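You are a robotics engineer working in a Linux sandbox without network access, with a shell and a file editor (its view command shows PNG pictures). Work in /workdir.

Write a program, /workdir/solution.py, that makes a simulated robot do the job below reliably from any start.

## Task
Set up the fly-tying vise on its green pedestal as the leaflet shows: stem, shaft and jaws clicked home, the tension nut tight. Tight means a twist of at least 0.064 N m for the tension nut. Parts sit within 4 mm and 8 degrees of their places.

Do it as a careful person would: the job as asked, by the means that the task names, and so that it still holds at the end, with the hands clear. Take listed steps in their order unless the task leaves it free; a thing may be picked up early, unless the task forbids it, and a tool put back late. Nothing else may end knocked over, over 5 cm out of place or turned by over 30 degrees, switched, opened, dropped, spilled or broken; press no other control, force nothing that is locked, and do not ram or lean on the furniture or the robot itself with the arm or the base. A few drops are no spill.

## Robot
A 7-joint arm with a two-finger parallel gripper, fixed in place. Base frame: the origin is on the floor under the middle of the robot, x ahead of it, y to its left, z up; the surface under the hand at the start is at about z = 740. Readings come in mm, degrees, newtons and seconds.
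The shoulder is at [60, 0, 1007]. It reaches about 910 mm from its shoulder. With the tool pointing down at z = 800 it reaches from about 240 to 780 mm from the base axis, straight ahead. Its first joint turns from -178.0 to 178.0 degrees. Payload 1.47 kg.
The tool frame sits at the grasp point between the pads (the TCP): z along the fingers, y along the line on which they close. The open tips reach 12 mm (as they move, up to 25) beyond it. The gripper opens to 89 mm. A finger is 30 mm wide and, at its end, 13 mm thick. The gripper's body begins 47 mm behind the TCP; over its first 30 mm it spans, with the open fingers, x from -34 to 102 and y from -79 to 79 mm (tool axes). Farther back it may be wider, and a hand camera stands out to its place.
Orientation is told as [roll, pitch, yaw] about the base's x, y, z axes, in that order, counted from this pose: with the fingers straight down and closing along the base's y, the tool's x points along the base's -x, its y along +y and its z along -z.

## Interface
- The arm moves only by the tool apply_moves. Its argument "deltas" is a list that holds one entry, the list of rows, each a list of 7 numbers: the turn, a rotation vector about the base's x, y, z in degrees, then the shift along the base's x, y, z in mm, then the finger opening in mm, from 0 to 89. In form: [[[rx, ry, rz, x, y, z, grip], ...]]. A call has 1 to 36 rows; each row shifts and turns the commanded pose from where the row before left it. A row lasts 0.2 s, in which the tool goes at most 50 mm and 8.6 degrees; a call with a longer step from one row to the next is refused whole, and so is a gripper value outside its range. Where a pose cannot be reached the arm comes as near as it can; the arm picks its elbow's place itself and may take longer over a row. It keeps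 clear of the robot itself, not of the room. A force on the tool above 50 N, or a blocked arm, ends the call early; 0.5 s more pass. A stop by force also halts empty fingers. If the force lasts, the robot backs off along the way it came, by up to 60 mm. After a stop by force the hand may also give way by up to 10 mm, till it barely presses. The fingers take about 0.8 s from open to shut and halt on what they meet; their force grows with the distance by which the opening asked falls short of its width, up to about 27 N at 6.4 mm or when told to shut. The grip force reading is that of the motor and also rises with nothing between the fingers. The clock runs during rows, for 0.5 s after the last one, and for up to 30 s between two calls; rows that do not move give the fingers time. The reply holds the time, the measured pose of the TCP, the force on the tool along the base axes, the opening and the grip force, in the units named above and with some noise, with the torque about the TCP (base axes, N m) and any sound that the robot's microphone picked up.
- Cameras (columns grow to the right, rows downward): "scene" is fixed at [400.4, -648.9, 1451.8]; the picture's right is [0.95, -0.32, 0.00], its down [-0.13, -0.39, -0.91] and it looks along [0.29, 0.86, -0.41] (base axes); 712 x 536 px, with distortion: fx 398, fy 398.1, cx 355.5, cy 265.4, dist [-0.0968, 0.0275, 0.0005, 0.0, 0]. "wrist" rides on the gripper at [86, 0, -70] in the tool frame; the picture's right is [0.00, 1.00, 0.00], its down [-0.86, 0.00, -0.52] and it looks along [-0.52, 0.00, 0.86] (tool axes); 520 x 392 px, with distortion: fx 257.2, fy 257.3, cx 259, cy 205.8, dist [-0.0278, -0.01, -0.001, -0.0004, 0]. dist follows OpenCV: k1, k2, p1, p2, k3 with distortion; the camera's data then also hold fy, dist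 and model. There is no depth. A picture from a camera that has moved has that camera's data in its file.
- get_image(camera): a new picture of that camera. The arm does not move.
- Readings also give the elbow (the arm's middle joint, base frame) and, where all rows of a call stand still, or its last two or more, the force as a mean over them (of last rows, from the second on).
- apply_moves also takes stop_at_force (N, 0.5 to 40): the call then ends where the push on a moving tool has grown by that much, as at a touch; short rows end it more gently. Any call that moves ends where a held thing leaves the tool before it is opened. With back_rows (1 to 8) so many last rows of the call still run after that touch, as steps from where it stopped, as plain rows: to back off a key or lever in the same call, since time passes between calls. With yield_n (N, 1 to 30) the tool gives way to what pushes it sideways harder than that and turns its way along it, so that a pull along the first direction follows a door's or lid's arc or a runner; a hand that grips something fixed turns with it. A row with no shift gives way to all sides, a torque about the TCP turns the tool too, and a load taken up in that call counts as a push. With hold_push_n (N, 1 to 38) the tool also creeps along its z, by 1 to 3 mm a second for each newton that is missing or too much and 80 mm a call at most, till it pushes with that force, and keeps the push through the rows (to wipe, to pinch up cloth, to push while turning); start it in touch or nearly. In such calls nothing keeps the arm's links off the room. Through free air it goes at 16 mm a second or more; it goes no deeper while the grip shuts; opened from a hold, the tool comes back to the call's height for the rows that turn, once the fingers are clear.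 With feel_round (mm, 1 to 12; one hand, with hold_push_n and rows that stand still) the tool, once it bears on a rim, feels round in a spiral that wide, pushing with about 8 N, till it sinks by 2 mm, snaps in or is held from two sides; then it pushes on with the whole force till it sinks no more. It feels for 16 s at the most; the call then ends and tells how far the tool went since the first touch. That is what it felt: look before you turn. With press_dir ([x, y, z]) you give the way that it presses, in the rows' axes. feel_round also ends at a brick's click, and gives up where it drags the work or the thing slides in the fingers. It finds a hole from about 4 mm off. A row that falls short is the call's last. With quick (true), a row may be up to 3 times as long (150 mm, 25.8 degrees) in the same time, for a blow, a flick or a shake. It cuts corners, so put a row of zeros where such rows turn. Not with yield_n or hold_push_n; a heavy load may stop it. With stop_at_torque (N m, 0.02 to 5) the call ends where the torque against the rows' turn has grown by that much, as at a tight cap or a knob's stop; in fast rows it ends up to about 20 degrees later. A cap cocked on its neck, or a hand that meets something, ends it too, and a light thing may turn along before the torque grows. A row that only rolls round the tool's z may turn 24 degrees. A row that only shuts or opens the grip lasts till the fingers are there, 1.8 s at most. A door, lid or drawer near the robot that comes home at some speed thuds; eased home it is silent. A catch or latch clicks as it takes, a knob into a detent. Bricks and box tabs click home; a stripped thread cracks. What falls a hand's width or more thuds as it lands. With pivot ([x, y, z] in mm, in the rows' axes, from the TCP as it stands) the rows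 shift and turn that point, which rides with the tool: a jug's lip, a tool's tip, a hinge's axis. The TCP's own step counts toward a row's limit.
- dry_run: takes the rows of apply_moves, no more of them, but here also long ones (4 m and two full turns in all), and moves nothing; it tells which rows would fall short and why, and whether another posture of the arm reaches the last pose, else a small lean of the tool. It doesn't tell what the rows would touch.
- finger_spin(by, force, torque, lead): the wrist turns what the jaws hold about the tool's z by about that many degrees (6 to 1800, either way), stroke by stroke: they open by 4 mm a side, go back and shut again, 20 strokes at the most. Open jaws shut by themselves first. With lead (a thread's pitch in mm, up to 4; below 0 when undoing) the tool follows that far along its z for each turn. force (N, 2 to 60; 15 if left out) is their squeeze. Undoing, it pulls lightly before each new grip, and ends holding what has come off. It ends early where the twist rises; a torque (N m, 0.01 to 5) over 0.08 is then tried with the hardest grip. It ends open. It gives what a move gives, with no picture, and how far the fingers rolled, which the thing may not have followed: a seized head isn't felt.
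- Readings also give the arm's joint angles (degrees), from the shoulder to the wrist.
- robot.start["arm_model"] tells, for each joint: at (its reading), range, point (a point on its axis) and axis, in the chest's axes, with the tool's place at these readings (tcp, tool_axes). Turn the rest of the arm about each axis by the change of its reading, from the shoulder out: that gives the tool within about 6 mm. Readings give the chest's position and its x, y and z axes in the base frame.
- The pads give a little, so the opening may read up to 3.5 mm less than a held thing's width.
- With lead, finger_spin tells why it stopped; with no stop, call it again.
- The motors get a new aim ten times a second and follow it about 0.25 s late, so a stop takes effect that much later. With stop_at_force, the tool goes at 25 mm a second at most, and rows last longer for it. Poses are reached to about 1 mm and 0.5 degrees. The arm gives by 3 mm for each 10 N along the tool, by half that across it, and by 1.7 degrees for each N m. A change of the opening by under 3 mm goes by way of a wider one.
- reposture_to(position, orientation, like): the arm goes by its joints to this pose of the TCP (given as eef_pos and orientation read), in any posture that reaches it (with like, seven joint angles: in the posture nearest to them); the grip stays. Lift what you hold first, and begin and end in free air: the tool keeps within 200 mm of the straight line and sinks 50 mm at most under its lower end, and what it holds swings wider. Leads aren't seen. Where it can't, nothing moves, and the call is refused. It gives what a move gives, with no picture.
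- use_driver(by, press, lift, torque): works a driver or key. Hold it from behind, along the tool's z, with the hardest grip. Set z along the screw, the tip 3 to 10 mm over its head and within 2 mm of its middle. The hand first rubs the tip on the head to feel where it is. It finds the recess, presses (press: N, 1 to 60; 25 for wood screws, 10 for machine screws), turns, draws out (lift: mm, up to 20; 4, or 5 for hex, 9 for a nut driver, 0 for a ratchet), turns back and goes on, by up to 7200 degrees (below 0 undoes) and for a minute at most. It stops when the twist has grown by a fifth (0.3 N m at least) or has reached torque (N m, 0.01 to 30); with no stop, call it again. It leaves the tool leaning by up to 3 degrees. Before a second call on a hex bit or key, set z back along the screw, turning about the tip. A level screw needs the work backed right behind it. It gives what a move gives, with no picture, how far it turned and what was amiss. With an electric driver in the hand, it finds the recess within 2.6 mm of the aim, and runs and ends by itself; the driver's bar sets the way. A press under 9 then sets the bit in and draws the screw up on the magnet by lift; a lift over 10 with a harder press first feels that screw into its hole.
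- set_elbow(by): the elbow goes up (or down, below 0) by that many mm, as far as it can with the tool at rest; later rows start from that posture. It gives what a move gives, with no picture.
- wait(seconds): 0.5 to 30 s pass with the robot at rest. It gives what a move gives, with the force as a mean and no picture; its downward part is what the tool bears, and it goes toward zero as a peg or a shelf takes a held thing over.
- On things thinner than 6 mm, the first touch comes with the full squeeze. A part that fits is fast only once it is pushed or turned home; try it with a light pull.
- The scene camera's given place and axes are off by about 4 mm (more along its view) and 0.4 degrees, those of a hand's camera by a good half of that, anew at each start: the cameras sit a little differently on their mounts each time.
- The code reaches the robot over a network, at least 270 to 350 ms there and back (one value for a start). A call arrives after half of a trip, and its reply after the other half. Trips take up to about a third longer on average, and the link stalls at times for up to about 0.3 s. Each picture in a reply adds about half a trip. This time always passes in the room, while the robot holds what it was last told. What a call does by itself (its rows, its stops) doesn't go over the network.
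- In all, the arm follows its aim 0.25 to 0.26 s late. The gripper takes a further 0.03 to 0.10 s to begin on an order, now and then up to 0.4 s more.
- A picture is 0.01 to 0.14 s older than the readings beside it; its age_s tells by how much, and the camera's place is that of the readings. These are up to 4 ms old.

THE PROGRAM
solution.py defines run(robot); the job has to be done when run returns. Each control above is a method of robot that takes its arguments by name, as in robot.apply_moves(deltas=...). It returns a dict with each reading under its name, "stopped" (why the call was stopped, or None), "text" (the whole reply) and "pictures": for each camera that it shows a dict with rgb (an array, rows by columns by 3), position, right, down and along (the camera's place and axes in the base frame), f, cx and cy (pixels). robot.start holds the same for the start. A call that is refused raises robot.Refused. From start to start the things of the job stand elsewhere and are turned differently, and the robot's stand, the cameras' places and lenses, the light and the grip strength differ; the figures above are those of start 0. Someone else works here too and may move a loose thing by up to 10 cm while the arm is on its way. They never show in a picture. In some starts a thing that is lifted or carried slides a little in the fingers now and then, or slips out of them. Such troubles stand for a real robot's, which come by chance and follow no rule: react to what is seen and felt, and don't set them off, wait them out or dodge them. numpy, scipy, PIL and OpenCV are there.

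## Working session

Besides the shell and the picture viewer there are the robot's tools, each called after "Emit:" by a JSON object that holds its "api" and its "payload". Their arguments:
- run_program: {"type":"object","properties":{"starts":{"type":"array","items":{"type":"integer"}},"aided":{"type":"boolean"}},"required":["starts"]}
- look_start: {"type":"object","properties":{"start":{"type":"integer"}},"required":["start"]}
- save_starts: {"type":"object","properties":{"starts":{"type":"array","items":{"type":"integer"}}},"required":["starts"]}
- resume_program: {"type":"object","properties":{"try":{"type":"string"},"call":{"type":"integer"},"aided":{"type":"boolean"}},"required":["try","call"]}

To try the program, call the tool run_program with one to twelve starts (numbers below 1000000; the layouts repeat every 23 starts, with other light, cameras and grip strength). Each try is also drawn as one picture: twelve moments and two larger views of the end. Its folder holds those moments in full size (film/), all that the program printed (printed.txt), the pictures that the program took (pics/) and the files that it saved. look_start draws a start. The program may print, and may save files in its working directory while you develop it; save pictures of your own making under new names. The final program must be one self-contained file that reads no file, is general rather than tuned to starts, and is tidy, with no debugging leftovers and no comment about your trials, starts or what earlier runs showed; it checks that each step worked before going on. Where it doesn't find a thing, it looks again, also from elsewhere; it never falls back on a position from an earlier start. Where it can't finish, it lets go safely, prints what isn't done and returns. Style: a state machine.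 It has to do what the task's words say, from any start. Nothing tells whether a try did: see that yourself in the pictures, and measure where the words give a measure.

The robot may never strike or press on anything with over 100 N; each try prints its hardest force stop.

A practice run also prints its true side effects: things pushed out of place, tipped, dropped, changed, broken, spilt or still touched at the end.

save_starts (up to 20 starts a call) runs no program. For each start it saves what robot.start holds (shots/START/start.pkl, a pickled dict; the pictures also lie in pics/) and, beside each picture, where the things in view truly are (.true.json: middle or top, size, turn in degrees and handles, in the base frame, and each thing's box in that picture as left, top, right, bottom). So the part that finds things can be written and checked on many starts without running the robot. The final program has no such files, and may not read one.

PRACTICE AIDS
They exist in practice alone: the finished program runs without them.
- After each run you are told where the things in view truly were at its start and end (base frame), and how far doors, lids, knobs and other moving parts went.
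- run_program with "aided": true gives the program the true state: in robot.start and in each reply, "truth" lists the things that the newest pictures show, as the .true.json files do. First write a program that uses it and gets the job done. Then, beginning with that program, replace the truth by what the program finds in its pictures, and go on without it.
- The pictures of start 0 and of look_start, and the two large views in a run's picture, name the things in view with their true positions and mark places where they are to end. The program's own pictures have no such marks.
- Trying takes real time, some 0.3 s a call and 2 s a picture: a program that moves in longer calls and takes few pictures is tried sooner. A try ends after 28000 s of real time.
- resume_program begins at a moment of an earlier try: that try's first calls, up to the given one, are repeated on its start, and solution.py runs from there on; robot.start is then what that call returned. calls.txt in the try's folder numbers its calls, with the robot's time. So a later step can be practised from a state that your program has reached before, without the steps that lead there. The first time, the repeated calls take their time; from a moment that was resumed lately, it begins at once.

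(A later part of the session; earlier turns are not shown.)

```bash
cd /workdir && cat src/c_vision.py src/d_parts.py
```

```text
# ---------------------------------------------------------------------------
# Pictures, and fitting a shape's edges to them.
# ---------------------------------------------------------------------------


class Picture:
    """A picture freed of distortion. Its camera sits at carrier @ mount; the
    mount is shared between pictures, so that calibrating it improves all."""

    def __init__(self, shot, carrier=None, mount=None, opening=None):
        self.focal = vec(shot["f"], shot.get("fy", shot["f"]))
        self.centre = vec(shot["cx"], shot["cy"])
        matrix = np.array([[self.focal[0], 0, shot["cx"]], [0, self.focal[1], shot["cy"]], [0, 0, 1]])
        self.size = vec(*shot["rgb"].shape[1::-1])
        maps = cv2.initUndistortRectifyMap(matrix, np.array(shot.get("dist", np.zeros(5)), float), None, matrix,
                                           shot["rgb"].shape[1::-1], cv2.CV_32FC1)
        self.rgb = cv2.remap(np.ascontiguousarray(shot["rgb"]), *maps, cv2.INTER_CUBIC,
                             borderMode=cv2.BORDER_REPLICATE)
        if carrier is None:
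            carrier, mount = pose(shot["position"], frame(shot["along"], vec(*shot["right"]))), np.eye(4)
        self.carrier, self.mount, self.opening = carrier, mount, opening
        self.maps = {}

    @property
    def camera(self):
        return self.carrier @ self.mount

    @property
    def eye(self):
        return self.camera[:3, 3]

    @cached_property
    def tones(self):
        """Colours on a scale that gives dark edges their due."""
        return cv2.GaussianBlur(np.sqrt(self.rgb.astype(np.float32) + 4) * 16, (0, 0), 0.6)

    @cached_property
    def clear(self):
        """The pixels that the fingers leave free."""
        mask = np.zeros(self.rgb.shape[:2], np.uint8)
        mask[4:-4, 4:-4] = 1
        if self.opening is not None:
            for corners in box_corners(hand_boxes(self.opening)[:7]):
                corners[:, 2] = np.maximum(corners[:, 2], -55)
                pixels = self.project(apply(self.carrier, corners))[0]
                cv2.fillConvexPoly(mask, cv2.convexHull(np.round(pixels).astype(np.int32)), 0)
        return cv2.erode(mask, np.ones((5, 5), np.uint8)).astype(bool)

    def edge_map(self, slack):
        """For each pixel and each of eight directions, from 0 to 255: is there
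        an edge with that normal within so many pixels?"""
        if slack not in self.maps:
            dx, dy = (cv2.Sobel(self.tones, cv2.CV_32F, k, 1 - k, scale=1 / 8) for k in (1, 0))
            xx, yy, xy = (dx * dx).sum(2), (dy * dy).sum(2), (dx * dy).sum(2)
            power, normal = np.hypot(xx - yy, 2 * xy), np.arctan2(2 * xy, xx - yy)
            strength = 255 * power / (power + 50 + 0.5 * cv2.dilate(power, np.ones((3, 3)))) * 1.5
            disc = cv2.getStructuringElement(cv2.MORPH_ELLIPSE, (2 * slack + 1, 2 * slack + 1))
            layers = [strength * np.maximum(np.cos(normal - k * np.pi / 4), 0) ** 2 for k in range(8)]
            layers = [cv2.GaussianBlur(cv2.dilate(layer, disc), (0, 0), 0.3 + slack / 3) for layer in layers]
            self.maps[slack] = np.dstack(layers).astype(np.uint8)
        return self.maps[slack]

    def project(self, points):
        """Pixels of the points, and their depths."""
        camera = self.camera
        local = (points - camera[:3, 3]) @ camera[:3, :3]
        return local[..., :2] / np.maximum(local[..., 2:], 1) * self.focal + self.centre, local[..., 2]

    def on_level(self, pixels, height):
        """Where the pixels' rays meet a level plane."""
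        rays = np.c_[(pixels - self.centre) / self.focal, np.ones(len(pixels))] @ self.camera[:3, :3].T
        return self.eye + rays * ((height - self.eye[2]) / np.minimum(rays[:, 2:], -1e-3))

    def read(self, image, pixels):
        index = np.clip(np.round(pixels), 0, self.size - 1).astype(int)
        return image[index[..., 1], index[..., 0]]

    def shows(self, points):
        pixels, depth = self.project(points)
        return self.read(self.clear, pixels) & (depth > 20)

    def peaks(self, pixels, normals, reach):
        """Offsets and weights of the picture's edges along each normal."""
        steps = np.arange(-reach - 1, reach + 1.01, 0.5)
        tangents = np.c_[-normals[:, 1], normals[:, 0]]
        profile = 0
        for aside in (-1, 0, 1):
            places = ((pixels + aside * tangents)[:, None] + steps[:, None] * normals[:, None]).astype(np.float32)
            profile = profile + cv2.remap(self.tones, places, None, cv2.INTER_CUBIC,
                                          borderMode=cv2.BORDER_REPLICATE) / 3
        slope = np.linalg.norm(profile[:, 2:] - profile[:, :-2], axis=2)
        before, here, after = slope[:, :-2], slope[:, 1:-1], slope[:, 2:]
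        is_peak = (here > before) & (here >= after)
        offsets = steps[2:-2] + 0.25 * (before - after) / np.minimum(before - 2 * here + after, -1e-6)
        weights = here ** 2 / (here ** 2 + 100) * (0.3 + 0.7 * here / (here.max(1, keepdims=True) + 1e-6))
        return offsets * is_peak, weights * is_peak


ROUGH = ((9, 3.5), (7, 2.5), (5, 1.7), (4, 1.1), (3, 0.8))
FINE = ROUGH[2:]


def visible_edges(shape, at, picture, screens=()):
    """The shape's edge points that the picture shows, with their pixels and
    their normals in the picture. Screens are (shape, pose) pairs in the way."""
    eye = apply(inverse(at), picture.eye)
    points, tangents, exists = shape.edges(eye)
    points, tangents = points[exists], tangents[exists]
    placed = apply(at, points)
    pixels, depth = picture.project(placed)
    along = picture.project(placed + 0.1 * tangents @ at[:3, :3].T)[0] - pixels
    keep = picture.shows(placed) & (np.linalg.norm(along, axis=1) * depth > 0.025 * picture.focal[0])
    keep[keep] = ~shape.hides(points[keep], eye)
    for other, other_at in screens:
        back = inverse(other_at)
        keep[keep] = ~other.hides(apply(back, placed[keep]), apply(back, picture.eye), -0.4)
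    along = unit(along[keep])
    return placed[keep], pixels[keep], np.c_[-along[:, 1], along[:, 0]]


@dataclass
class Match:
    at: np.ndarray
    score: float
    points: int


def fit(shape, guess, spread, pictures, screens=(), schedule=ROUGH, calibrate=False):
    """Moves the shape until its edges lie on the pictures' edges. The spread
    tells how far it may be from the guess: three shifts and three turns.
    With calibrate, the camera's mount on the hand is corrected as well."""
    at = guess.copy()
    limits = np.r_[spread, (2, 2, 3, 0.3, 0.3, 0.3) if calibrate else [1e-4] * 6, [0.25] * 3 * len(pictures)]
    total = np.zeros(len(limits))
    for reach, sigma in schedule:
        rows, offsets, weights = [], [], []
        for k, picture in enumerate(pictures):
            points, pixels, normals = visible_edges(shape, at, picture, screens)
            if len(points) < 4:
                continue
            axes, depth = picture.camera[:3, :3], picture.project(points)[1]
            pull = np.c_[normals * picture.focal, -(normals * (pixels - picture.centre)).sum(1)] / depth[:, None]
            pull = pull @ axes.T
            row = np.zeros((len(points), len(limits)))
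            row[:, :6] = np.c_[pull, np.radians(np.cross(points - at[:3, 3], pull))]
            row[:, 6:12] = -np.c_[pull @ axes, np.radians(np.cross(points - picture.eye, pull)) @ axes]
            row[:, 12 + 3 * k:15 + 3 * k] = -pull
            slack = row[:, 12:] @ total[12:]
            offset, weight = picture.peaks(pixels + slack[:, None] * normals, normals, reach)
            rows.append(row), offsets.append(offset), weights.append(weight)
        if not rows:
            return Match(guess, 0.0, 0)
        rows, offsets, weights = np.vstack(rows), np.vstack(offsets), np.vstack(weights)
        stiffness, change = 6 * sigma ** 2 / limits ** 2, np.zeros(len(limits))
        for _ in range(8):
            belief = weights * np.exp(-0.5 * ((offsets - (rows @ change)[:, None]) / sigma) ** 2)
            belief /= belief.sum(1, keepdims=True) + 0.1
            change = np.linalg.solve(rows.T @ (rows * belief.sum(1)[:, None]) + np.diag(stiffness),
                                     rows.T @ (belief * offsets).sum(1) - stiffness * total)
        total += change
        at = pose(at[:3, 3] + change[:3], rotation(change[3:6]) @ at[:3, :3])
        if calibrate:
            pictures[0].mount[:] = pictures[0].mount @ pose(change[6:9], rotation(change[9:12]))
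    agreement = (weights * np.exp(-0.5 * ((offsets - (rows @ change)[:, None]) / 0.8) ** 2)).max(1)
    return Match(at, float(agreement.sum() / (len(agreement) + 5)), len(agreement))


def sweep(shape, at, offsets, pictures, step, screens=(), most=70):
    """How well the shape's edges agree with the pictures when it is shifted by
    each of the offsets, which lie a step apart."""
    total, count = np.zeros(len(offsets)), np.full(len(offsets), 0.4)
    for picture in pictures:
        points, _, normals = visible_edges(shape, at, picture, screens)
        if len(points) < 8:
            continue
        keep = np.linspace(0, len(points) - 1, min(most, len(points))).astype(int)
        points, normals = points[keep], normals[keep]
        direction = np.round(np.arctan2(normals[:, 1], normals[:, 0]) / np.pi * 8).astype(int) % 8
        slack = int(np.clip(round(0.5 * step * picture.focal[0] / norm(points.mean(0) - picture.eye)), 1, 4))
        pixels = np.clip(picture.project(offsets[:, None] + points)[0] + 0.5, 0, picture.size - 1).astype(int)
        seen = picture.clear[pixels[..., 1], pixels[..., 0]]
        total += (picture.edge_map(slack)[pixels[..., 1], pixels[..., 0], direction] * seen).mean(1) / 255
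        count += seen.mean(1)
    return total / count


def grid(reach, step):
    line = np.arange(-int(reach / step), int(reach / step) + 1) * float(step)
    return np.stack(np.meshgrid(line, line, [0]), -1).reshape(-1, 3)


def search(shape, guess, reach, turns, pictures, screens=(), step=2.0):
    """The best level shift within reach, with the best of the turns."""
    offsets, best = grid(reach, step), (-1, guess)
    for angle in turns:
        at = turn(Z, angle, guess[:3, 3]) @ guess
        scores = sweep(shape, at, offsets, pictures, step, screens)
        if scores.max() > best[0]:
            best = scores.max(), shift(offsets[scores.argmax()]) @ at
    return best[1]
# ---------------------------------------------------------------------------
# The kit. Places on the vise are given in the pedestal's frame: its origin is
# on the table under its middle, x runs to the socket's end, and the pegs are
# on the side of -y.
# ---------------------------------------------------------------------------

TABLE = 740.0
BOARD_SIDE, BOARD_TOP = 250.0, 8.0
PEDESTAL_SIZE = vec(170, 110, 16)
SOCKET = vec(50, 18, 37.6)
RED_PEG, YELLOW_PEG, RING = vec(-22, -33.7, 16), vec(18, -33.7, 16), vec(-62.4, -31.8, 16)
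STEM_FOOT = vec(50, 18, 16)
AXLE = STEM_FOOT + (0, 0, 164)
LEVEL = frame(X, Z)


@dataclass
class Pinch:
    """A way to hold a part: the pads close along across, on the stretch from
    start to end, and the hand likes to come along approach."""
    start: tuple
    end: tuple
    across: np.ndarray
    width: float
    approach: np.ndarray
    cost: float = 0.0


@dataclass
class Part:
    name: str
    shape: Shape
    goal: np.ndarray            # its pose on the vise
    way: np.ndarray             # the direction in which it goes on
    depth: float                # its travel from first touch to home
    pinches: list
    spins: int = 1              # how many turns about its z leave it the same
    flip: np.ndarray = None     # the half turn that leaves it the same

    def __post_init__(self):
        self.twins = [turn(Z, 360 * k / self.spins) for k in range(self.spins)]
        if self.flip is not None:
            self.twins += [self.flip @ twin for twin in self.twins]
        self.middle = (self.shape.cloud.min(0) + self.shape.cloud.max(0)) / 2
        self.radius = np.linalg.norm(self.shape.cloud - self.middle, axis=1).max()


def slab(shape, x0, x1, width, z0, z1, **options):
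    return shape.box(((x0 + x1) / 2, 0, (z0 + z1) / 2), (x1 - x0, width, z1 - z0), **options)


def upright(radius, bore, height):
    return Shape().tube((0, 0, 0), (0, 0, height), radius, bore)


def round_pinch(radius, low, high, cost=0.0):
    return Pinch((0, 0, low), (0, 0, high), Y, 2 * radius, -Z, cost)


def ring_part(name, radius, bore, height, goal, way, depth):
    return Part(name, upright(radius, bore, height), goal, way, depth, [round_pinch(radius, 0, height)],
                24, turn(X, 180, (0, 0, height / 2)))


def spool(name, peg):
    shape = Shape().tube((0, 0, 27), (0, 0, 29), 10.8, 3.2).tube((0, 0, 0), (0, 0, 2), 10.8, 3.2)
    shape.rod((0, 0, 2), (0, 0, 27), 10)
    return Part(name, shape, shift(peg), -Z, 20, [round_pinch(10.3, 0, 29)], 24, turn(X, 180, (0, 0, 14.5)))


def cup():
    return Part("stacker cup", upright(9.3, 7.4, 32), shift(RING), -Z, 7.5, [round_pinch(9.3, 10, 32)], 24)


def funnel():
    shape = Shape().rod((0, 0, 24), (0, 0, 36), 10.7, rims="se").circle((0, 0, 36), Z, 8.8)
    shape.rod((0, 0, 0), (0, 0, 24), 6.95, rims="s")
    return Part("stacker funnel", shape, shift(RING + 8 * Z), -Z, 24, [round_pinch(10.7, 24, 36)], 24)


def stem():
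    shape = Shape(2).box((0, 0, 10), (8.6, 8.6, 20)).rod((0, 0, 20), (0, 0, 60.2), 6.3, rims="se")
    shape.rod((0, 0, 60.2), (0, 0, 135.1), 4.66, rims="e")
    shape.spacing = 1
    shape.box((0, 0, 143.1), (6.4, 6.4, 16))
    pinches = [Pinch((0, 0, 110), (0, 0, 135), heading(a), 9.3, -Z, 0.01 * (a % 90 > 0)) for a in (0, 30, 60)]
    return Part("stem", shape, shift(STEM_FOOT), -Z, 20, pinches, 4)


def cradle():
    shape = upright(9.8, 5.2, 13.2)
    shape.spacing = 3
    shape.rod((-9.8, 0, 7.7), (-132, 0, 7.7), 2.1).rod((-142, 0, 17), (-142, 0, 81), 2.1)
    shape.rod((-132, 0, 7.7), (-142, 0, 17), 2.1, edges=False)
    for side in (-1, 1):
        shape.rod((-142, 0, 81), (-142, 14 * side, 92), 1.8)
    return Part("bobbin cradle", shape, shift(STEM_FOOT + 70.2 * Z), -Z, 81, [round_pinch(9.8, 0, 13.2)])


def sight_arm():
    shape = upright(9.85, 5.5, 13.4)
    shape.spacing = 2
    shape.rod((0, 9.85, 6.7), (0, 36, 6.7), 2.4).rod((-10, 45.4, 6.7), (-81.8, 45.4, 6.7), 2.4)
    shape.rod((0, 36, 6.7), (-10, 45.4, 6.7), 2.4, edges=False).box((-99.4, 45.4, 11.8), (35, 10.6, 20.4))
    for side in (-1.85, 1.85):
        shape.line((-81.8, 45.4 + side, 22), (-116.9, 45.4 + side, 22))
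    return Part("sight arm", shape, shift(STEM_FOOT + 98.9 * Z), -Z, 52, [Pinch((0, 0, 0), (0, 0, 13.4), X, 19.7, -Z)])


def plate():
    shape = Shape(3).box((0, 0, 31.3), (84.5, 2.4, 62.6))
    pinches = [Pinch((0, 0, 40), (0, 0, 62.6), Y, 2.4, -Z)]
    return Part("sight plate", shape, shift(STEM_FOOT + (-99.4, 45.4, 108)), -Z, 13, pinches, 2,
                turn(X, 180, (0, 0, 31.3)))


def head():
    shape = Shape().rod((-15.6, 0, 0), (-11, 0, 0), 12.8, rims="se").circle((-15.6, 0, 0), X, 4.5)
    shape.rod((-11, 0, 0), (13.7, 0, 0), 10.85, rims="se").circle((13.7, 0, 0), X, 5.3)
    slab(shape, -8.4, 8.4, 16.8, -29, -9.5)
    pinches = [Pinch((-1, 0, -9), (-1, 0, 9), X, 29.3, -Z), Pinch((-4, 0, 0), (13, 0, 0), Y, 21.7, -Z, 0.1)]
    return Part("head", shape, shift(AXLE), -Z, 16, pinches)


def shaft():
    shape = slab(Shape(), -33.5, -18.9, 14.7, -37.7, -23.1).square((-33.5, 0, -30.4), X, 9)
    slab(shape, -18.9, -10.5, 9, -37.7, 7.2)
    shape.rod((-9.7, 0, 0), (0, 0, 0), 7.7, rims="se").rod((0, 0, 0), (34, 0, 0), 3.9, rims="e")
    slab(shape, 34, 43.4, 5.6, -2.8, 2.8).rod((43.4, 0, 0), (51.5, 0, 0), 2.3)
    pinches = [Pinch((-22, 0, -27), (-6, 0, 0), Y, 15.2, -Z)]
    return Part("shaft", shape, shift(AXLE - 15.6 * X), X, 51.5, pinches)


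def crank():
    shape = Shape().box((0, 0, 0), (17.8, 17.8, 9.4)).square((0, 0, 4.7), Z, 7.4).square((0, 0, -4.7), Z, 7.4)
    shape.rod((8.9, 0, 0), (50.4, 0, 0), 2.3).rod((50.4, 0, 0), (55.9, 0, 0), 3.3, 6.3)
    shape.rod((55.9, 0, 0), (62, 0, 0), 6.3).rod((62, 0, 0), (68.1, 0, 0), 6.3, 3.3)
    pinches = [Pinch((0, 0, -4.7), (0, 0, 4.7), Y, 17.8, -Z)]
    return Part("crank", shape, pose(AXLE + 22.6 * X, LEVEL), -X, 18, pinches, 1, turn(X, 180))


def jaw():
    shape = slab(slab(Shape(), -5.9, 0, 10.6, -5.3, 5.3), 0, 14, 7.5, -3.75, 3.75)
    shape.rod((-4, 0, 0), (-26.4, 0, 15.2), 5.85, rims="e").rod((-26.4, 0, 15.2), (-45.8, 0, 28.4), 4.5, 0.7, edges=False)
    shape.rod((-19, -10, 9), (-1, -10.5, -2), 1.7, edges=False)
    up = vec(0.563, 0, 0.827)
    for i, j in ((1, 1), (1, -1), (-1, 1), (-1, -1)):
        shape.line(vec(-26.4, 0, 15.2) + 4.45 * i * Y + 4.25 * j * up, vec(-45.8, 0, 28.4) + i * Y + 1.2 * j * up)
    pinches = [Pinch((-8, -3.1, 2.7), (-25, -3.1, 14.2), Y, 17.9, -Z)]
    return Part("jaws", shape, shift(AXLE + (-49.1, 0, -30.4)), X, 14, pinches)


PARTS = {part.name: part for part in (
    spool("red spool", RED_PEG), spool("yellow spool", YELLOW_PEG), cup(), funnel(), stem(),
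    ring_part("stop collar", 10.65, 5.65, 10, shift(STEM_FOOT + 60.2 * Z), -Z, 91),
    cradle(),
    ring_part("spacer sleeve", 7.9, 4.95, 15.5, shift(STEM_FOOT + 83.4 * Z), -Z, 68),
    sight_arm(), plate(), head(), shaft(),
    ring_part("washer", 9.8, 4.2, 4, pose(AXLE + 13.7 * X, LEVEL), -X, 22),
    crank(),
    ring_part("tension nut", 10.65, 3.8, 10, pose(AXLE + 27.4 * X, LEVEL), -X, 8.5),
    jaw())}


def pedestal_shape():
    length, width, height = PEDESTAL_SIZE
    shape = Shape(1.5).box((0, 0, height / 2), PEDESTAL_SIZE, edges=False)
    shape.box((*SOCKET[:2], (height + SOCKET[2]) / 2), (21.8, 21.8, SOCKET[2] - height)).square(SOCKET, Z, 10.7)
    for peg in (RED_PEG, YELLOW_PEG):
        shape.rod(peg, peg + 17.7 * Z, 2.85, rims="s").rod(peg + 17.7 * Z, peg + 19.5 * Z, 2.85, 1.4, edges=False)
    shape.tube(RING, RING + 7 * Z, 12.8, 10)
    shape.spacing = 5
    return shape.loop([(a * (length / 2 - 1), b * (width / 2 - 1), height - 1)
                       for a, b in ((1, 1), (1, -1), (-1, -1), (-1, 1))])


def board_shape(pegs, blocks):
    """A board with its top at z = 0: pegs as x, y, radius, blocks as x, y, size."""
    half = BOARD_SIDE / 2
    shape = Shape(6).loop([(half, half, 0), (half, -half, 0), (-half, -half, 0), (-half, half, 0)])
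    shape.cloud = shape.creases[:, :3]
    shape.spacing = 2
    for x, y, radius in pegs:
        shape.rod((x, y, 0), (x, y, 8), radius, rims="e")
    for x, y, size in blocks:
        shape.box((x, y, size[2] / 2), size)
    return shape


PEDESTAL = pedestal_shape()
BOARDS = {
    "stem board": board_shape([(95.5, 27, 4.5), (96, -34, 4.5), (96, -95.5, 4.5), (34.5, -96, 4.5), (-36.5, -96, 3),
                               (-92.5, -96, 3)],
                              [(-95, 94.5, (23.5, 23.5, 20.5)), (-20.5, 104.6, (62, 12, 10))]),
    "head board": board_shape([(-90, -38, 6), (60, -29.5, 6), (60, 25.5, 3.5), (-61, -97, 13), (10, -96.5, 11.5),
                               (-36.6, -40, 6)],
                              [(-20.5, 14.6, (18.8, 18, 17.5)), (49.2, 84.6, (10, 25, 33)), (7, 84.6, (14, 25, 9))]),
}
```

```bash
cd /workdir && cat src/e_arm.py src/f_plan.py
```

```text
# ---------------------------------------------------------------------------
# The robot's controls.
# ---------------------------------------------------------------------------


class Setback(Exception):
    """A step that did not work out and may be tried again."""


def floats(values):
    return [float(value) for value in values]


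class Arm:
    def __init__(self, robot):
        self.robot = robot
        self.mount = CAMERA_MOUNT.copy()
        self.grip = min(WIDE_OPEN, robot.start["opening"])
        self.note(robot.start)

    def note(self, reply, aim=None, trust=0.0):
        """Takes in a reply. The tool's pose is a blend of the joint angles, the
        pose reading and, as far as it is trusted, the pose that was asked for."""
        self.reply = reply
        self.joints = vec(*reply["joint angles"])
        self.opening = reply["opening"]
        self.force = vec(*reply.get("mean force", reply["contact_force"]))
        axes = Rotation.from_euler("xyz", reply["orientation"], degrees=True).as_matrix() @ TOOL_DOWN
        self.tool = blend(forward(self.joints)[0], pose(reply["eef_pos"], axes), 0.2)
        self.aim = self.tool if aim is None else aim
        if gap(self.tool, self.aim)[0] < 1.5:
            self.tool = blend(self.tool, self.aim, trust)
        return reply

    def jump(self, joints):
        """Goes to a posture by the joints."""
        aim = forward(joints)[0]
        angles = Rotation.from_matrix(aim[:3, :3] @ TOOL_DOWN).as_euler("xyz", degrees=True)
        try:
            reply = self.robot.reposture_to(position=floats(aim[:3, 3]), orientation=floats(angles),
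                                            like=floats(joints))
        except self.robot.Refused as refusal:
            raise Setback(f"the arm refused a move ({refusal})")
        self.note(reply, None if reply["stopped"] else aim, 0.7)
        if reply["stopped"]:
            raise Setback(f"a move was stopped ({reply['stopped']})")

    def move(self, target, step=20.0, angle=6.0, rest=0, **options):
        """Goes straight to a pose, in rows of the given length. Tells whether
        it got there without being stopped."""
        distance, twist = gap(self.aim, target)
        count = min(36 - rest, int(max(distance / step, twist / angle)) + 1)
        row = floats(np.r_[rotvec(target @ inverse(self.aim)), target[:3, 3] - self.aim[:3, 3]] / count)
        rows = [row + [float(self.grip)]] * count + [[0.0] * 6 + [float(self.grip)]] * rest
        reply = self.robot.apply_moves(deltas=[rows], **options)
        gave_way = reply["stopped"] or "yield_n" in options or "hold_push_n" in options
        self.note(reply, None if gave_way else target, 0.3)
        return not reply["stopped"]

    def fingers(self, opening):
        self.grip = float(np.clip(opening, 0, WIDE_OPEN))
        self.note(self.robot.apply_moves(deltas=[[[0.0] * 6 + [self.grip]]]), self.aim, 0.3)

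    def look(self):
        shot = self.robot.get_image(camera="wrist")["pictures"]["wrist"]
        return Picture(shot, self.tool, self.mount, self.opening)
# ---------------------------------------------------------------------------
# What stands where, and planning of moves, views and grasps that keep clear.
# ---------------------------------------------------------------------------

FINGER_MARGIN, BODY_MARGIN, FLOOR_MARGIN = 1.5, 5.0, 0.7
FINGER_PLAY = 9.0
LIFT = 45.0


class World:
    def __init__(self):
        self.shapes, self.poses = {}, {}
        self.floor = TABLE
        self.cache = {}

    def put(self, name, shape, at):
        self.shapes[name], self.poses[name] = shape, at
        self.cache = {}

    def drop(self, name):
        self.shapes.pop(name, None), self.poses.pop(name, None)
        self.cache = {}

    def cloud(self, skip=()):
        if skip not in self.cache:
            clouds = [apply(self.poses[name], shape.cloud) for name, shape in self.shapes.items() if name not in skip]
            self.cache[skip] = np.vstack(clouds + [np.zeros((1, 3))])
        return self.cache[skip]

    def level(self, points, grow=0.0):
        """The height of what lies under each point: table, board or pedestal."""
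        heights = np.full(len(points), self.floor)
        slabs = [(name, vec(BOARD_SIDE, BOARD_SIDE), BOARD_TOP) for name in BOARDS]
        for name, size, top in slabs + [("pedestal", PEDESTAL_SIZE[:2], PEDESTAL_SIZE[2])]:
            if name in self.poses:
                over = (np.abs(apply(inverse(self.poses[name]), points)[:, :2]) < size / 2 + grow).all(1)
                heights[over] = np.maximum(heights[over], TABLE + top)
        return heights

    def screens(self, point, skip=(), within=130):
        """The things near a point that may hide it."""
        return [(shape, self.poses[name]) for name, shape in self.shapes.items() if name not in skip
                and np.linalg.norm(apply(self.poses[name], shape.cloud) - point, axis=1).min() < within]

    def box_room(self, at, boxes, margins, skip):
        """How much farther than their margins the boxes are from all things."""
        corners = apply(at, box_corners(boxes).reshape(-1, 3))
        heights = (corners[:, 2] - self.level(corners, 1.0)).reshape(-1, 8).min(1)
        room = (heights - np.where(margins > FINGER_MARGIN, margins, FLOOR_MARGIN)).min()
        if room >= 0:
            cloud = self.cloud(skip)
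            near = cloud[((cloud > corners.min(0) - 30) & (cloud < corners.max(0) + 30)).all(1)]
            if len(near):
                room = min(room, (box_distances(boxes, apply(inverse(at), near)).min(1) - margins).min())
        return min(room, 25.0)

    def hand_room(self, tool, opening, skip=()):
        boxes = hand_boxes(opening)
        return self.box_room(tool, boxes, np.where(np.arange(len(boxes)) < 4, FINGER_MARGIN, BODY_MARGIN), skip)

    def arm_room(self, joints):
        tool, (_, elbow, wrist, flange) = forward(joints)
        centres = np.array([elbow, (elbow + wrist) / 2, (elbow + 3 * wrist) / 4, wrist, flange,
                            flange - 55 * tool[:3, 2], flange - 110 * tool[:3, 2]])
        radii = vec(75, 65, 65, 75, 55, 55, 60)
        cloud = self.cloud()
        cloud = cloud[cloud[:, 2] > centres[:, 2].min() - 100]
        room = (centres[:, 2] - radii - self.floor - 20).min()
        if len(cloud):
            room = min(room, (np.linalg.norm(cloud - centres[:, None], axis=2).min(1) - radii).min())
        ends = np.vstack([centres[3:], apply(tool, [(0, 0, 0), (90, 0, -85)])])
        trunk = np.c_[ends[:, :2] - SHOULDER[:2], np.maximum(ends[:, 2] - SHOULDER[2] - 40, 0)]
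        return min(room, np.linalg.norm(trunk, axis=1).min() - 175)

    def room(self, joints, opening, load=None):
        """Room of the arm and hand, and of a load given as (shape, pose in the hand)."""
        tool = forward(joints)[0]
        room = min(self.arm_room(joints) + 10, self.hand_room(tool, opening))
        if load and room >= 0:
            room = min(room, self.box_room(tool @ load[1], load[0].bounds, np.full(len(load[0].bounds), 2.0), ()))
        return room

    def posture(self, tool, near=None, loyalty=400.0):
        """The best posture for a pose, and its cost; None if there is none."""
        options = postures(tool)
        if len(options):
            costs = strain(options)
            if near is not None:
                costs = costs + np.abs(options - near).max(1) / loyalty
            for k in np.argsort(costs)[:48:8]:
                if self.arm_room(options[k]) >= 0:
                    return options[k], costs[k]
        return None

    def route(self, start, goal, opening, load=None):
        """Postures that lead from start to goal, higher up if need be."""
        def raised(joints):
            options = [(0, joints)]
            for height in (50, 110, 190):
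                found = self.posture(shift(height * Z) @ forward(joints)[0], joints, 20.0)
                if found and passable(joints, found[0], 1.0):
                    options.append((height, found[0]))
            return options

        def passable(first, second, margin):
            ends = [self.room(joints, opening, load) - 3 for joints in (first, second)]
            count = int(np.abs(second - first).max() / 2.5) + 2
            shares = np.arange(1, count) / count
            return all(self.room(first + (second - first) * share, opening, load)
                       >= min(margin, ends[0] + 120 * share, ends[1] + 120 * (1 - share))
                       for share in shares[np.argsort(np.arange(count - 1) % 4, kind="stable")])

        def stages(stops):
            return [a + (b - a) * (k + 1) / count for a, b in zip(stops, stops[1:]) if a is not b
                    for count in [int(np.abs(b - a).max() / 75) + 1] for k in range(count)]

        if passable(start, goal, 18):
            return stages([start, goal])
        ends = sorted(product(raised(start), raised(goal)), key=lambda pair: pair[0][0] + pair[1][0])
        middle = (start + goal) / 2
        home = vec(bearing(forward(start)[0][:3, 3] + forward(goal)[0][:3, 3] - 2 * SHOULDER), -15, 0, 85,
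                   middle[4], 60, middle[6])
        for margin, via in product((18, 6), ([], [home])):
            for (_, first), (_, last) in ends:
                stops = [first] + via + [last]
                if all(passable(a, b, margin) for a, b in zip(stops, stops[1:])):
                    return stages([start] + stops + [goal])
        raise Setback("no clear way for the arm")

    def views(self, target, count, distance, start, skip=(), leans=(0, 28), seen=()):
        """Postures from which the hand's camera sees a point from several sides."""
        options = []
        for side in range(0, 360, 30):
            for lean in leans:
                tool = view_pose(target, side, lean, distance)
                found = self.posture(tool, start) if self.hand_room(tool, WIDE_OPEN) > 12 else None
                if found and found[1] < 4:
                    options.append((found[1], found[0], apply(tool, CAMERA_MOUNT[:3, 3])))
        screens = self.screens(target, skip)
        options = [(cost + 3 * any(shape.hides(apply(inverse(at), [target]), apply(inverse(at), eye), 3)[0]
                                   for shape, at in screens), joints, eye) for cost, joints, eye in options]
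        chosen, eyes = [], list(seen)
        while options and len(chosen) < count:
            def merit(option):
                spread = min([angle_between(option[2] - target, eye - target) for eye in eyes] + [55])
                return spread / 18 - option[0]
            _, joints, eye = options.pop(max(range(len(options)), key=lambda k: merit(options[k])))
            chosen.append(joints), eyes.append(eye)
        return sorted(chosen, key=lambda joints: joints[6], reverse=bool(start[6] > 0))


def view_pose(target, side, lean, distance):
    """The tool's pose with its camera on that side of the target, which it sees
    above the fingers."""
    axes = frame(-Z * np.cos(np.radians(lean)) - heading(side) * np.sin(np.radians(lean)), heading(side))
    return pose(target - axes @ (CAMERA_MOUNT[:3, 3] + distance * unit(vec(-0.22, 0, 1))), axes)


@dataclass
class Grasp:
    tool: np.ndarray        # the tool's pose in the part's frame
    width: float
    cost: float


def grasps(part):
    """All ways to hold the part, the best first."""
    found = []
    for pinch in part.pinches:
        line = np.linspace(pinch.start, pinch.end, 21)
        length, tip = norm(line[-1] - line[0]), tip_reach(pinch.width)
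        boxes = np.concatenate([hand_boxes(pinch.width + 2.4)[:4], hand_boxes(pinch.width)[4:]])
        margins = np.where(np.arange(len(boxes)) < 4, 0, 4)[:, None]
        for lean in (0, 10, -10, 20, -20, 32, -32, 45, -45, 60, -60, 75, -75, 90, -90, 120, -120, 150, -150, 180):
            approach = rotation(pinch.across * lean) @ pinch.approach
            axes = frame(approach, np.cross(pinch.across, approach))
            local = line @ axes
            for aside in (0, 6, -6, 11, -11):
                for beyond in (12, 6, 2, -1.2, -3, -6, -10, -15):
                    origin = vec(local[10, 0] - aside, local[10, 1], local[:, 2].max() + beyond - tip)
                    on_pad = (np.abs(local[:, 0] - origin[0]) < 14) & (np.abs(local[:, 2] - origin[2] - tip + 19) < 19)
                    held = on_pad.mean() * length
                    tool = pose(axes @ origin, axes)
                    if held < min(0.6 * length, 9) or (box_distances(
                            boxes, apply(inverse(tool), part.shape.cloud)) < margins).any():
                        continue
                    cost = (pinch.cost + abs(lean) / 40 + abs(aside) / 25 + 2 * (1 - held / min(length, 16)) * (held < 16)
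                            + abs(beyond + 1.2) / 40)
                    found += [Grasp(tool @ turn(Z, half), pinch.width, cost) for half in (0, 180)]
    return sorted(found, key=lambda grasp: grasp.cost)


@dataclass
class Transfer:
    """How a part goes from where it lies to where it is wanted."""
    grasp: Grasp
    at: np.ndarray          # the part's pose now, and
    goal: np.ndarray        # its pose then, both as the grasp takes it
    above: np.ndarray       # the posture from which the hand comes down
    before: np.ndarray      # the posture from which the part goes on
    short: float            # how far short of home the hand has to let go
    cost: float


def pick_posture(world, tool, width):
    """The posture that starts a grasp with this pose, and its cost."""
    if tool[2, 2] > 0.02 or abs(tool[2, 1]) > 0.6:
        return None
    opening = min(width + FINGER_PLAY, WIDE_OPEN)
    room = min(world.hand_room(tool @ shift(0, 0, -back), opening) for back in (0, 12, 28, LIFT))
    there = world.posture(tool) if room >= 0 else None
    above = there and world.posture(tool @ shift(0, 0, -LIFT), there[0], 20.0)
    lifted = above and world.posture(shift(LIFT * Z) @ tool, there[0], 20.0)
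    if lifted and max(np.abs(other[0] - there[0]).max() for other in (above, lifted)) < 35:
        return above[0], there[1] + max(0, 2 - room) / 4
    return None


def place_posture(world, tool, width, way, depth, shorts):
    """The posture that starts putting a part on along way, its cost, and how
    far short of home it must be let go."""
    if tool[2, 2] > 0.3:
        return None
    opening = min(width + FINGER_PLAY, WIDE_OPEN)
    for short in shorts:
        end = shift(-short * way) @ tool
        if world.hand_room(end, opening) >= 0:
            break
    else:
        return None
    stops = [shift(-back * way) @ tool for back in np.linspace(depth + 30, short, 5)[:-1]]
    stops += [end @ shift(0, 0, -back) for back in (25, LIFT)]
    there = world.posture(end) if all(world.hand_room(stop, opening) >= 0 for stop in stops) else None
    before = there and world.posture(stops[0], there[0], 20.0)
    away = before and world.posture(stops[-1], there[0], 20.0)
    if away and max(np.abs(other[0] - there[0]).max() for other in (before, away)) < 45:
        return before[0], there[1] + short / 40, short
    return None


def plan_transfer(world, part, at, goal, way, depth, allowed=None):
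    """The best grasp that suits both where the part lies and where it goes."""
    best = None
    shorts = (0, 4, 8, 12, 16, 20, 24, 28) if depth > 60 else (0,)
    for grasp in grasps(part):
        if best and grasp.cost + 0.15 > best.cost:
            break
        if allowed and not allowed(grasp):
            continue
        picks = [(found[1], k, found[0]) for k, twin in enumerate(part.twins)
                 if (found := pick_posture(world, at @ twin @ grasp.tool, grasp.width))]
        places = [(found[1], k, found[0], found[2]) for k, twin in enumerate(part.twins if picks else [])
                  if (found := place_posture(world, goal @ twin @ grasp.tool, grasp.width, way, depth, shorts))]
        if places:
            cost, pick, place = min(((grasp.cost + (a[0] + b[0]) / 2 + abs(a[2][6] - b[2][6]) / 1500, a, b)
                                     for a, b in product(picks, places)), key=lambda option: option[0])
            if not best or cost < best.cost:
                best = Transfer(grasp, at @ part.twins[pick[1]], goal @ part.twins[place[1]], pick[2], place[2],
                                place[3], cost)
    return best
```

```bash
cd /workdir && cat dev/x_job.py dev/x_run.py dev/x_w1.py dev/rec.py dev/dbg.py dev/build.py dev/sv.py dev/x_survey.py
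```

```text
class Job:
    def __init__(s,robot):
        s.robot=robot; s.arm=Arm(robot); s.world=world1(); s.load=None; s.done=[]
    def travel(s,q):
        for j in s.world.route(s.arm.joints,q,s.arm.opening,s.load): s.arm.jump(j)
    def hop(s,tool):
        s.arm.jump(s.world.posture(tool,s.arm.joints,20.)[0])
    def pictures(s,target,count,distance,skip=(),**k):
        out=[]
        for q in s.world.views(target,count,distance,s.arm.joints,skip,**k): s.travel(q); out.append(s.arm.look())
        return out
    def calibrate(s):
        w=s.world; ped=w.poses['pedestal']
        P=s.pictures(apply(ped,(10,0,25)),4,150,('pedestal',))+s.pictures(apply(ped,SOCKET),3,105,('pedestal',))
        m=fit(PEDESTAL,ped,(5,5,.01,.01,.01,3),P,w.screens(ped[:3,3],('pedestal',)),ROUGH+FINE,True)
        w.put('pedestal',PEDESTAL,m.at); print('ped',fmt(m.at),m.score,'cal',fmt(inverse(CAMERA_MOUNT)@s.arm.mount)); snap('ped',PEDESTAL,m.at,P)
    def reped(s):
        w=s.world; ped=w.poses['pedestal']
        P=s.pictures(apply(ped,(10,0,25)),3,140,('pedestal',))
        sc=w.screens(ped[:3,3],('pedestal',)); ped=search(PEDESTAL,ped,30,range(-12,13,2),P)
        m=fit(PEDESTAL,ped,(3,3,.01,.01,.01,3),P,sc); snap('ped',PEDESTAL,m.at,P,sc); assert m.score>.45,m.score
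        w.put('pedestal',PEDESTAL,m.at); print('ped',fmt(m.at),m.score)
    def locate(s,n,spread=(4,4,1,1.5,1.5,4),tag='loc'):
        w=s.world;p=PARTS[n]; c=apply(w.poses[n],p.middle)
        P=s.pictures(c,3,95+.7*p.radius,(n,)); sc=w.screens(c,(n,))
        m=fit(p.shape,w.poses[n],spread,P,sc); snap(tag+' '+n,p.shape,m.at,P,sc)
        w.put(n,p.shape,m.at); return m
    def pick(s,n):
        w=s.world;p=PARTS[n];a=s.arm; m=s.locate(n); print('==',n,'call',s.robot.n,fmt(m.at),'%.2f'%m.score); ped=w.poses['pedestal']; s.way=ped[:3,:3]@p.way
        T=s.T=plan_transfer(w,p,w.poses[n],ped@p.goal,s.way,p.depth); tool=T.at@T.grasp.tool
        s.travel(T.above); a.fingers(T.grasp.width+FINGER_PLAY)
        ok=a.move(tool,step=3,stop_at_force=4); off=(inverse(tool)@a.tool)[:3,3]
        a.fingers(0); w.drop(n); s.held=shift(-off*(1,0,1))@inverse(T.grasp.tool)
        print(' pick',ok,'lean %.0f'%angle_between(tool[:3,2],-Z),'off',off.round(2),'open',a.opening,'w',T.grasp.width,a.reply['gripper_force'],a.force,extra(a.reply))
        if n=='jaws': a.move(shift(-19*T.at[:3,0])@a.aim,step=2,stop_at_force=10); print(' pull',a.force,extra(a.reply))
        a.move(shift(LIFT*Z)@a.aim,step=3,stop_at_force=10); print(' lift',a.opening,a.force,extra(a.reply))
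        s.load=(p.shape,s.held)
        s.travel(T.before); s.inhand(n)
    def inhand(s,n):
        a=s.arm;p=PARTS[n]; pic=a.look(); pic.carrier=np.eye(4); pic.opening=a.opening+3
        m=fit(p.shape,s.held,(1.5,.3,1.5,1,2,1),[pic]); snap('hand '+n,p.shape,m.at,[pic]); d=m.at@inverse(s.held)
        print(' hand',(m.at[:3,3]-s.held[:3,3]).round(2),rotvec(d).round(1),'%.2f'%m.score,m.points,'open',a.opening); s.fitted=m.at
    def at_back(s,back): return shift(-back*s.way)@s.T.goal@inverse(s.held)
    def report(s,tag):
        a=s.arm; e=apply(s.T.goal,(0,0,0))-apply(a.tool@s.held,(0,0,0)); print(' ',tag,'left %.2f'%(e@s.way),'side',(e-s.way*(e@s.way)).round(2),'F %.1f'%(a.force@s.way),a.force,a.reply['moment'],extra(a.reply))
    def put(s,n,force=5,over=2):
        a=s.arm;p=PARTS[n];T=s.T
        s.hop(s.at_back(p.depth+5))
        a.move(s.at_back(T.short or -over),step=1.5,stop_at_force=force); s.report('in')
    def release(s,n):
        a=s.arm;p=PARTS[n];T=s.T
        a.fingers(T.grasp.width+FINGER_PLAY); s.load=None; s.world.put(n,p.shape,T.goal)
        a.move(a.aim@shift(0,0,-LIFT),step=5,stop_at_force=6)
        if a.reply['stopped']: print('  back',extra(a.reply))
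        s.hop(shift(45*Z)@a.aim); a.fingers(89)
        m=s.locate(n,(2,2,6,2,2,5),'end'); d=inverse(s.world.poses['pedestal']); print('  end',((d@m.at)[:3,3]-(d@T.goal)[:3,3]).round(2),rotvec(d@m.at@inverse(d@T.goal)).round(1),'%.2f'%m.score)
    def checkpoint(s,tag):
        pickle.dump((s.world.poses,s.arm.mount,s.load and s.load[1],{k:getattr(s,k) for k in('way','held') if hasattr(s,k)},hasattr(s,'T') and (s.T.grasp.__dict__,{**s.T.__dict__,'grasp':0})),open(f'ck_{tag.replace(" ","_")}.pkl','wb')); print('CK',tag,'call',s.robot.n+BASE)
    def restore(s,fn,n=None):
        poses,mount,held,d,T=pickle.load(open(fn,'rb')); s.arm.mount[:]=mount; s.__dict__.update(d)
        for k in list(s.world.poses):
            if k in poses: s.world.put(k,s.world.shapes[k],poses[k])
            else: s.world.drop(k)
        if T: s.T=Transfer(**{**T[1],'grasp':Grasp(**T[0])})
        if held is not None: s.load=(PARTS[n].shape,held); s.arm.grip=0
BASE=0
def drag(s,handle,angle):
    a=s.arm;w=s.world; ped=w.poses['pedestal']
    if handle=='socket': c,width,z,d,cl=SOCKET*(1,1,0),21.8,19,110,Y
    else: c,width,z,d=RING*(1,1,0),25.6,17.2,146; cl=np.cross(Z,unit(c))
    pivot=apply(ped,-unit(c)*d)
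    opts=[ped@pose(c+(z+tip_reach(width))*Z,frame(-Z,k*np.cross(cl,Z))) for k in(1,-1)]
    tool=min(opts,key=lambda t:w.posture(turn(Z,angle/2,pivot)@t)[1])
    s.travel(w.posture(shift(60*Z)@tool)[0]); a.fingers(width+9); a.move(tool,step=3,stop_at_force=5); a.fingers(0); print(handle,a.opening,width,extra(a.reply))
    n=int(abs(angle)/6)+1
    for i in range(n):
        a.move(turn(Z,angle*(i+1)/n,pivot)@tool,step=4,angle=1.5); print(' ',a.opening,a.force,a.reply['moment'],extra(a.reply))
    a.fingers(width+14); a.move(shift(60*Z)@a.aim); a.fingers(89); M=turn(Z,angle,pivot); w.put('pedestal',PEDESTAL,M@ped); [w.put(n,PARTS[n].shape,M@ped@PARTS[n].goal) for n in list(PARTS)[:4]]; s.reped(); print('  wanted',fmt(M@ped))
    for n in list(PARTS)[:4]: w.put(n,PARTS[n].shape,w.poses['pedestal']@PARTS[n].goal)
Job.drag=drag
BASE=232
def run(robot):
    np.set_printoptions(suppress=True,linewidth=200)
    R=Recorder(robot); J=Job(R); J.restore('/workdir/runs/019_start1/ck_stem.pkl'); a=J.arm; w=J.world
    for n in list(PARTS)[5:11]:
        J.pick(n); J.checkpoint(n+'_held'); J.put(n,4,2); J.release(n); J.checkpoint(n)
def at4(x,y,z,yaw=0): return shift(x,y,z)@turn(Z,yaw)
def world1():
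    w=World(); H=at4(651.4,25.9,748,-44); S=at4(241.6,447.7,748,-45.9)
    w.put('head board',BOARDS['head board'],H); w.put('stem board',BOARDS['stem board'],S); w.put('pedestal',PEDESTAL,at4(545.2,236.8,740,-135))
    P={'red spool':at4(175,629,740),'yellow spool':at4(109,578,740),'stacker cup':at4(696,139,748),'stacker funnel':at4(463,118,740),
    'stem':S@shift(-95,94.5,0),'stop collar':at4(60,395,740),'bobbin cradle':at4(*(vec(341,209,740)+69.5*heading(-32)),-32)@turn(Y,-3),'spacer sleeve':at4(382,302,740),
    'sight arm':at4(*(vec(401,468,755)+54*heading(-174)-21.5*heading(-84)),-174)@turn(Y,-6)@shift(0,0,-6),'sight plate':S@shift(-20.5,104.6,0),
    'head':H@shift(-87,84.5,29),'shaft':H@shift(33,84.8,37.6),'washer':at4(687,-1,748),'crank':at4(661.4,-116.3,754,175)@turn(Y,4),'tension nut':H@shift(-36.6,-40,8.5),'jaws':H@shift(-34.3,14.5,8.3)}
    for n,a in P.items(): w.put(n,PARTS[n].shape,a)
    a,b=vec(550,522,740),vec(836,219,740)
    L=Shape().box((0,150,100),(420,300,200),edges=False); L.cloud=np.array([(x,s*.5,s*.866) for x in range(-210,211,15) for s in range(0,301,15)],float)
    L.solids=[]
    w.put('leaflet',L,at4(*(a+b)/2,bearing(b-a)))
    return w
import pickle, time, os


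class Recorder:
    """dev: wraps the robot, logs calls"""
    def __init__(s, robot):
        s.r=robot; s.start=robot.start; s.Refused=robot.Refused; s.log=[]; s.truth={}; s.n=0; s.take(robot.start)
        if 'opening' not in s.start: s.start=s.wait(seconds=.5)
    def take(s,d):
        if d.get('truth'):
            s.last=d['truth']
            for t in d['truth']: s.truth[(t['name'],tuple(t['centre']))]=t
    def __getattr__(s,name):
        def call(**k):
            d=getattr(s.r,name)(**k); s.n+=1; s.take(d)
            if name!='get_image' and name!='dry_run':
                a={x:y for x,y in k.items() if x!='deltas'}
                if 'deltas' in k: a['sum']=np.array(k['deltas'][0])[:,:6].sum(0).round(1).tolist(); a['n']=len(k['deltas'][0]); a['grip']=k['deltas'][0][-1][6]
                if name=='reposture_to': a={'p':np.round(a['position'],1).tolist()}
                with open('log.txt','a') as f: print(s.n+BASE,name[:5],a,'t',d['time_s'],d['eef_pos'],d['orientation'],'F',d['contact_force'],d['moment'],'op',d['opening'],extra(d),file=f)
            return d
        return call
    def save(s,fn='log.pkl'):
        pickle.dump((s.start,s.log),open(fn,'wb'))
DRAW=[]
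def snap(tag,shape,at,pictures,screens=(),S=300):
    ims=[]
    for p in pictures[:4]:
        _,uv,_=visible_edges(shape,at,p,screens)
        allv=p.project(apply(at,shape.cloud))[0]; allv=np.clip(allv,0,p.size)
        c=(allv.max(0)+allv.min(0))/2; k=S/((allv.max(0)-allv.min(0)).max()+40)
        M=np.array([[-k,0,S/2+k*c[0]],[0,-k,S/2+k*c[1]]]); im=cv2.warpAffine(p.rgb[:,:,::-1].copy(),M,(S,S),flags=cv2.INTER_CUBIC)
        im=(255*(im/255.)**.7).astype(np.uint8)
        for u in uv@M[:,:2].T+M[:,2]: cv2.circle(im,(int(u[0]*8),int(u[1]*8)),5,(0,255,0),-1,cv2.LINE_AA,3)
        cv2.putText(im,tag,(3,14),0,.45,(0,255,255),1); ims.append(im)
    cv2.imwrite('f%03d_%s.png'%(len(DRAW),tag.replace(' ','_')),np.hstack(ims)); DRAW.append(1)
def fmt(at):
    return '%s r%s'%(at[:3,3].round(2),rotvec(at).round(1))
def extra(reply):
    keys=('time_s','eef_pos','orientation','contact_force','moment','opening','gripper_force','joint angles','elbow','chest','mean force','joints allow')
    return ' | '.join(l[:110] for l in reply['text'].split('\n') if l.strip() and not l.startswith(keys))
"""build.py [extra files...] : concatenates src/*.py (+ extras) into solution.py"""
import sys,glob
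def source(extra=()):
    return '\n\n'.join(open(f).read().rstrip('\n')+'\n' for f in sorted(glob.glob('/workdir/src/*.py'))+list(extra))
def load(g):
    for f in sorted(glob.glob('/workdir/src/*.py')): exec(compile(open(f).read(),f,'exec'),g)
if __name__=='__main__':
    open('/workdir/solution.py','w').write(source(sys.argv[1:]))
import build; build.load(globals())
import pickle,glob,time
def survey(s):
    out,T,sp=pickle.load(open(sorted(glob.glob(f'/workdir/runs/*_start{s}/survey.pkl'))[-1],'rb'))
    mount=CAMERA_MOUNT.copy()
    return [Picture(a,b,mount,c) for a,b,c in out],T,sp
def find(T,n): return [t for t in T if t['name']==n]
def mosaic(P,at,w,h,s,power=6):
    u,v=np.meshgrid(np.arange(int(w*s))/s-w/2,h/2-np.arange(int(h*s))/s); Xw=apply(at,np.stack([u,v,0*u],-1)); acc=0;W=1e-30
    for p in P:
        uv,d=p.project(Xw); wt=p.shows(Xw)*(300/np.linalg.norm(Xw-p.eye,axis=2))**power
        acc=acc+cv2.remap(p.rgb,uv.astype(np.float32),None,cv2.INTER_CUBIC)*wt[...,None]; W=W+wt
    return (acc/W[...,None]).astype(np.uint8)[:,:,::-1].copy()
def view_pose(eye, back, tilt):
    """camera at eye, standing out towards bearing back; tool leans towards it by tilt"""
    h=heading(back); t=np.radians(tilt)
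    axes=frame(-Z*np.cos(t)+h*np.sin(t),h)
    return pose(eye-axes@CAMERA_MOUNT[:3,3],axes)
def run(robot):
    R=Recorder(robot); arm=Arm(R)
    ped=[t for t in R.truth.values() if 'pedestal' in t['name']][0]
    b=bearing(vec(*ped['centre'])-SHOULDER); hb=bearing(arm.tool[:3,3]-SHOULDER)
    sg=1 if hb<b else -1; out=[]
    for r,tilt,bs in ((375,12,(-45,-15,15,45)),(500,20,(44,22,0,-22,-44)),(590,37,(-42.5,-25.5,-8.5,8.5,25.5,42.5))):
        for k in bs:
            a=b+sg*k; T=view_pose(vec(60,0,1025+tilt*.7)+r*heading(a),a,tilt); Q=postures(T); q=Q[(strain(Q)+np.abs(Q-arm.joints).max(1)/400).argmin()]
            try: arm.jump(q)
            except Setback as e: print(e,q); continue

            p=arm.look(); out.append((R.log[-1][2]['pictures']['wrist'],arm.tool,arm.opening))
    pickle.dump((out,list(R.truth.values()),robot.start['pictures']),open('survey.pkl','wb'))
```

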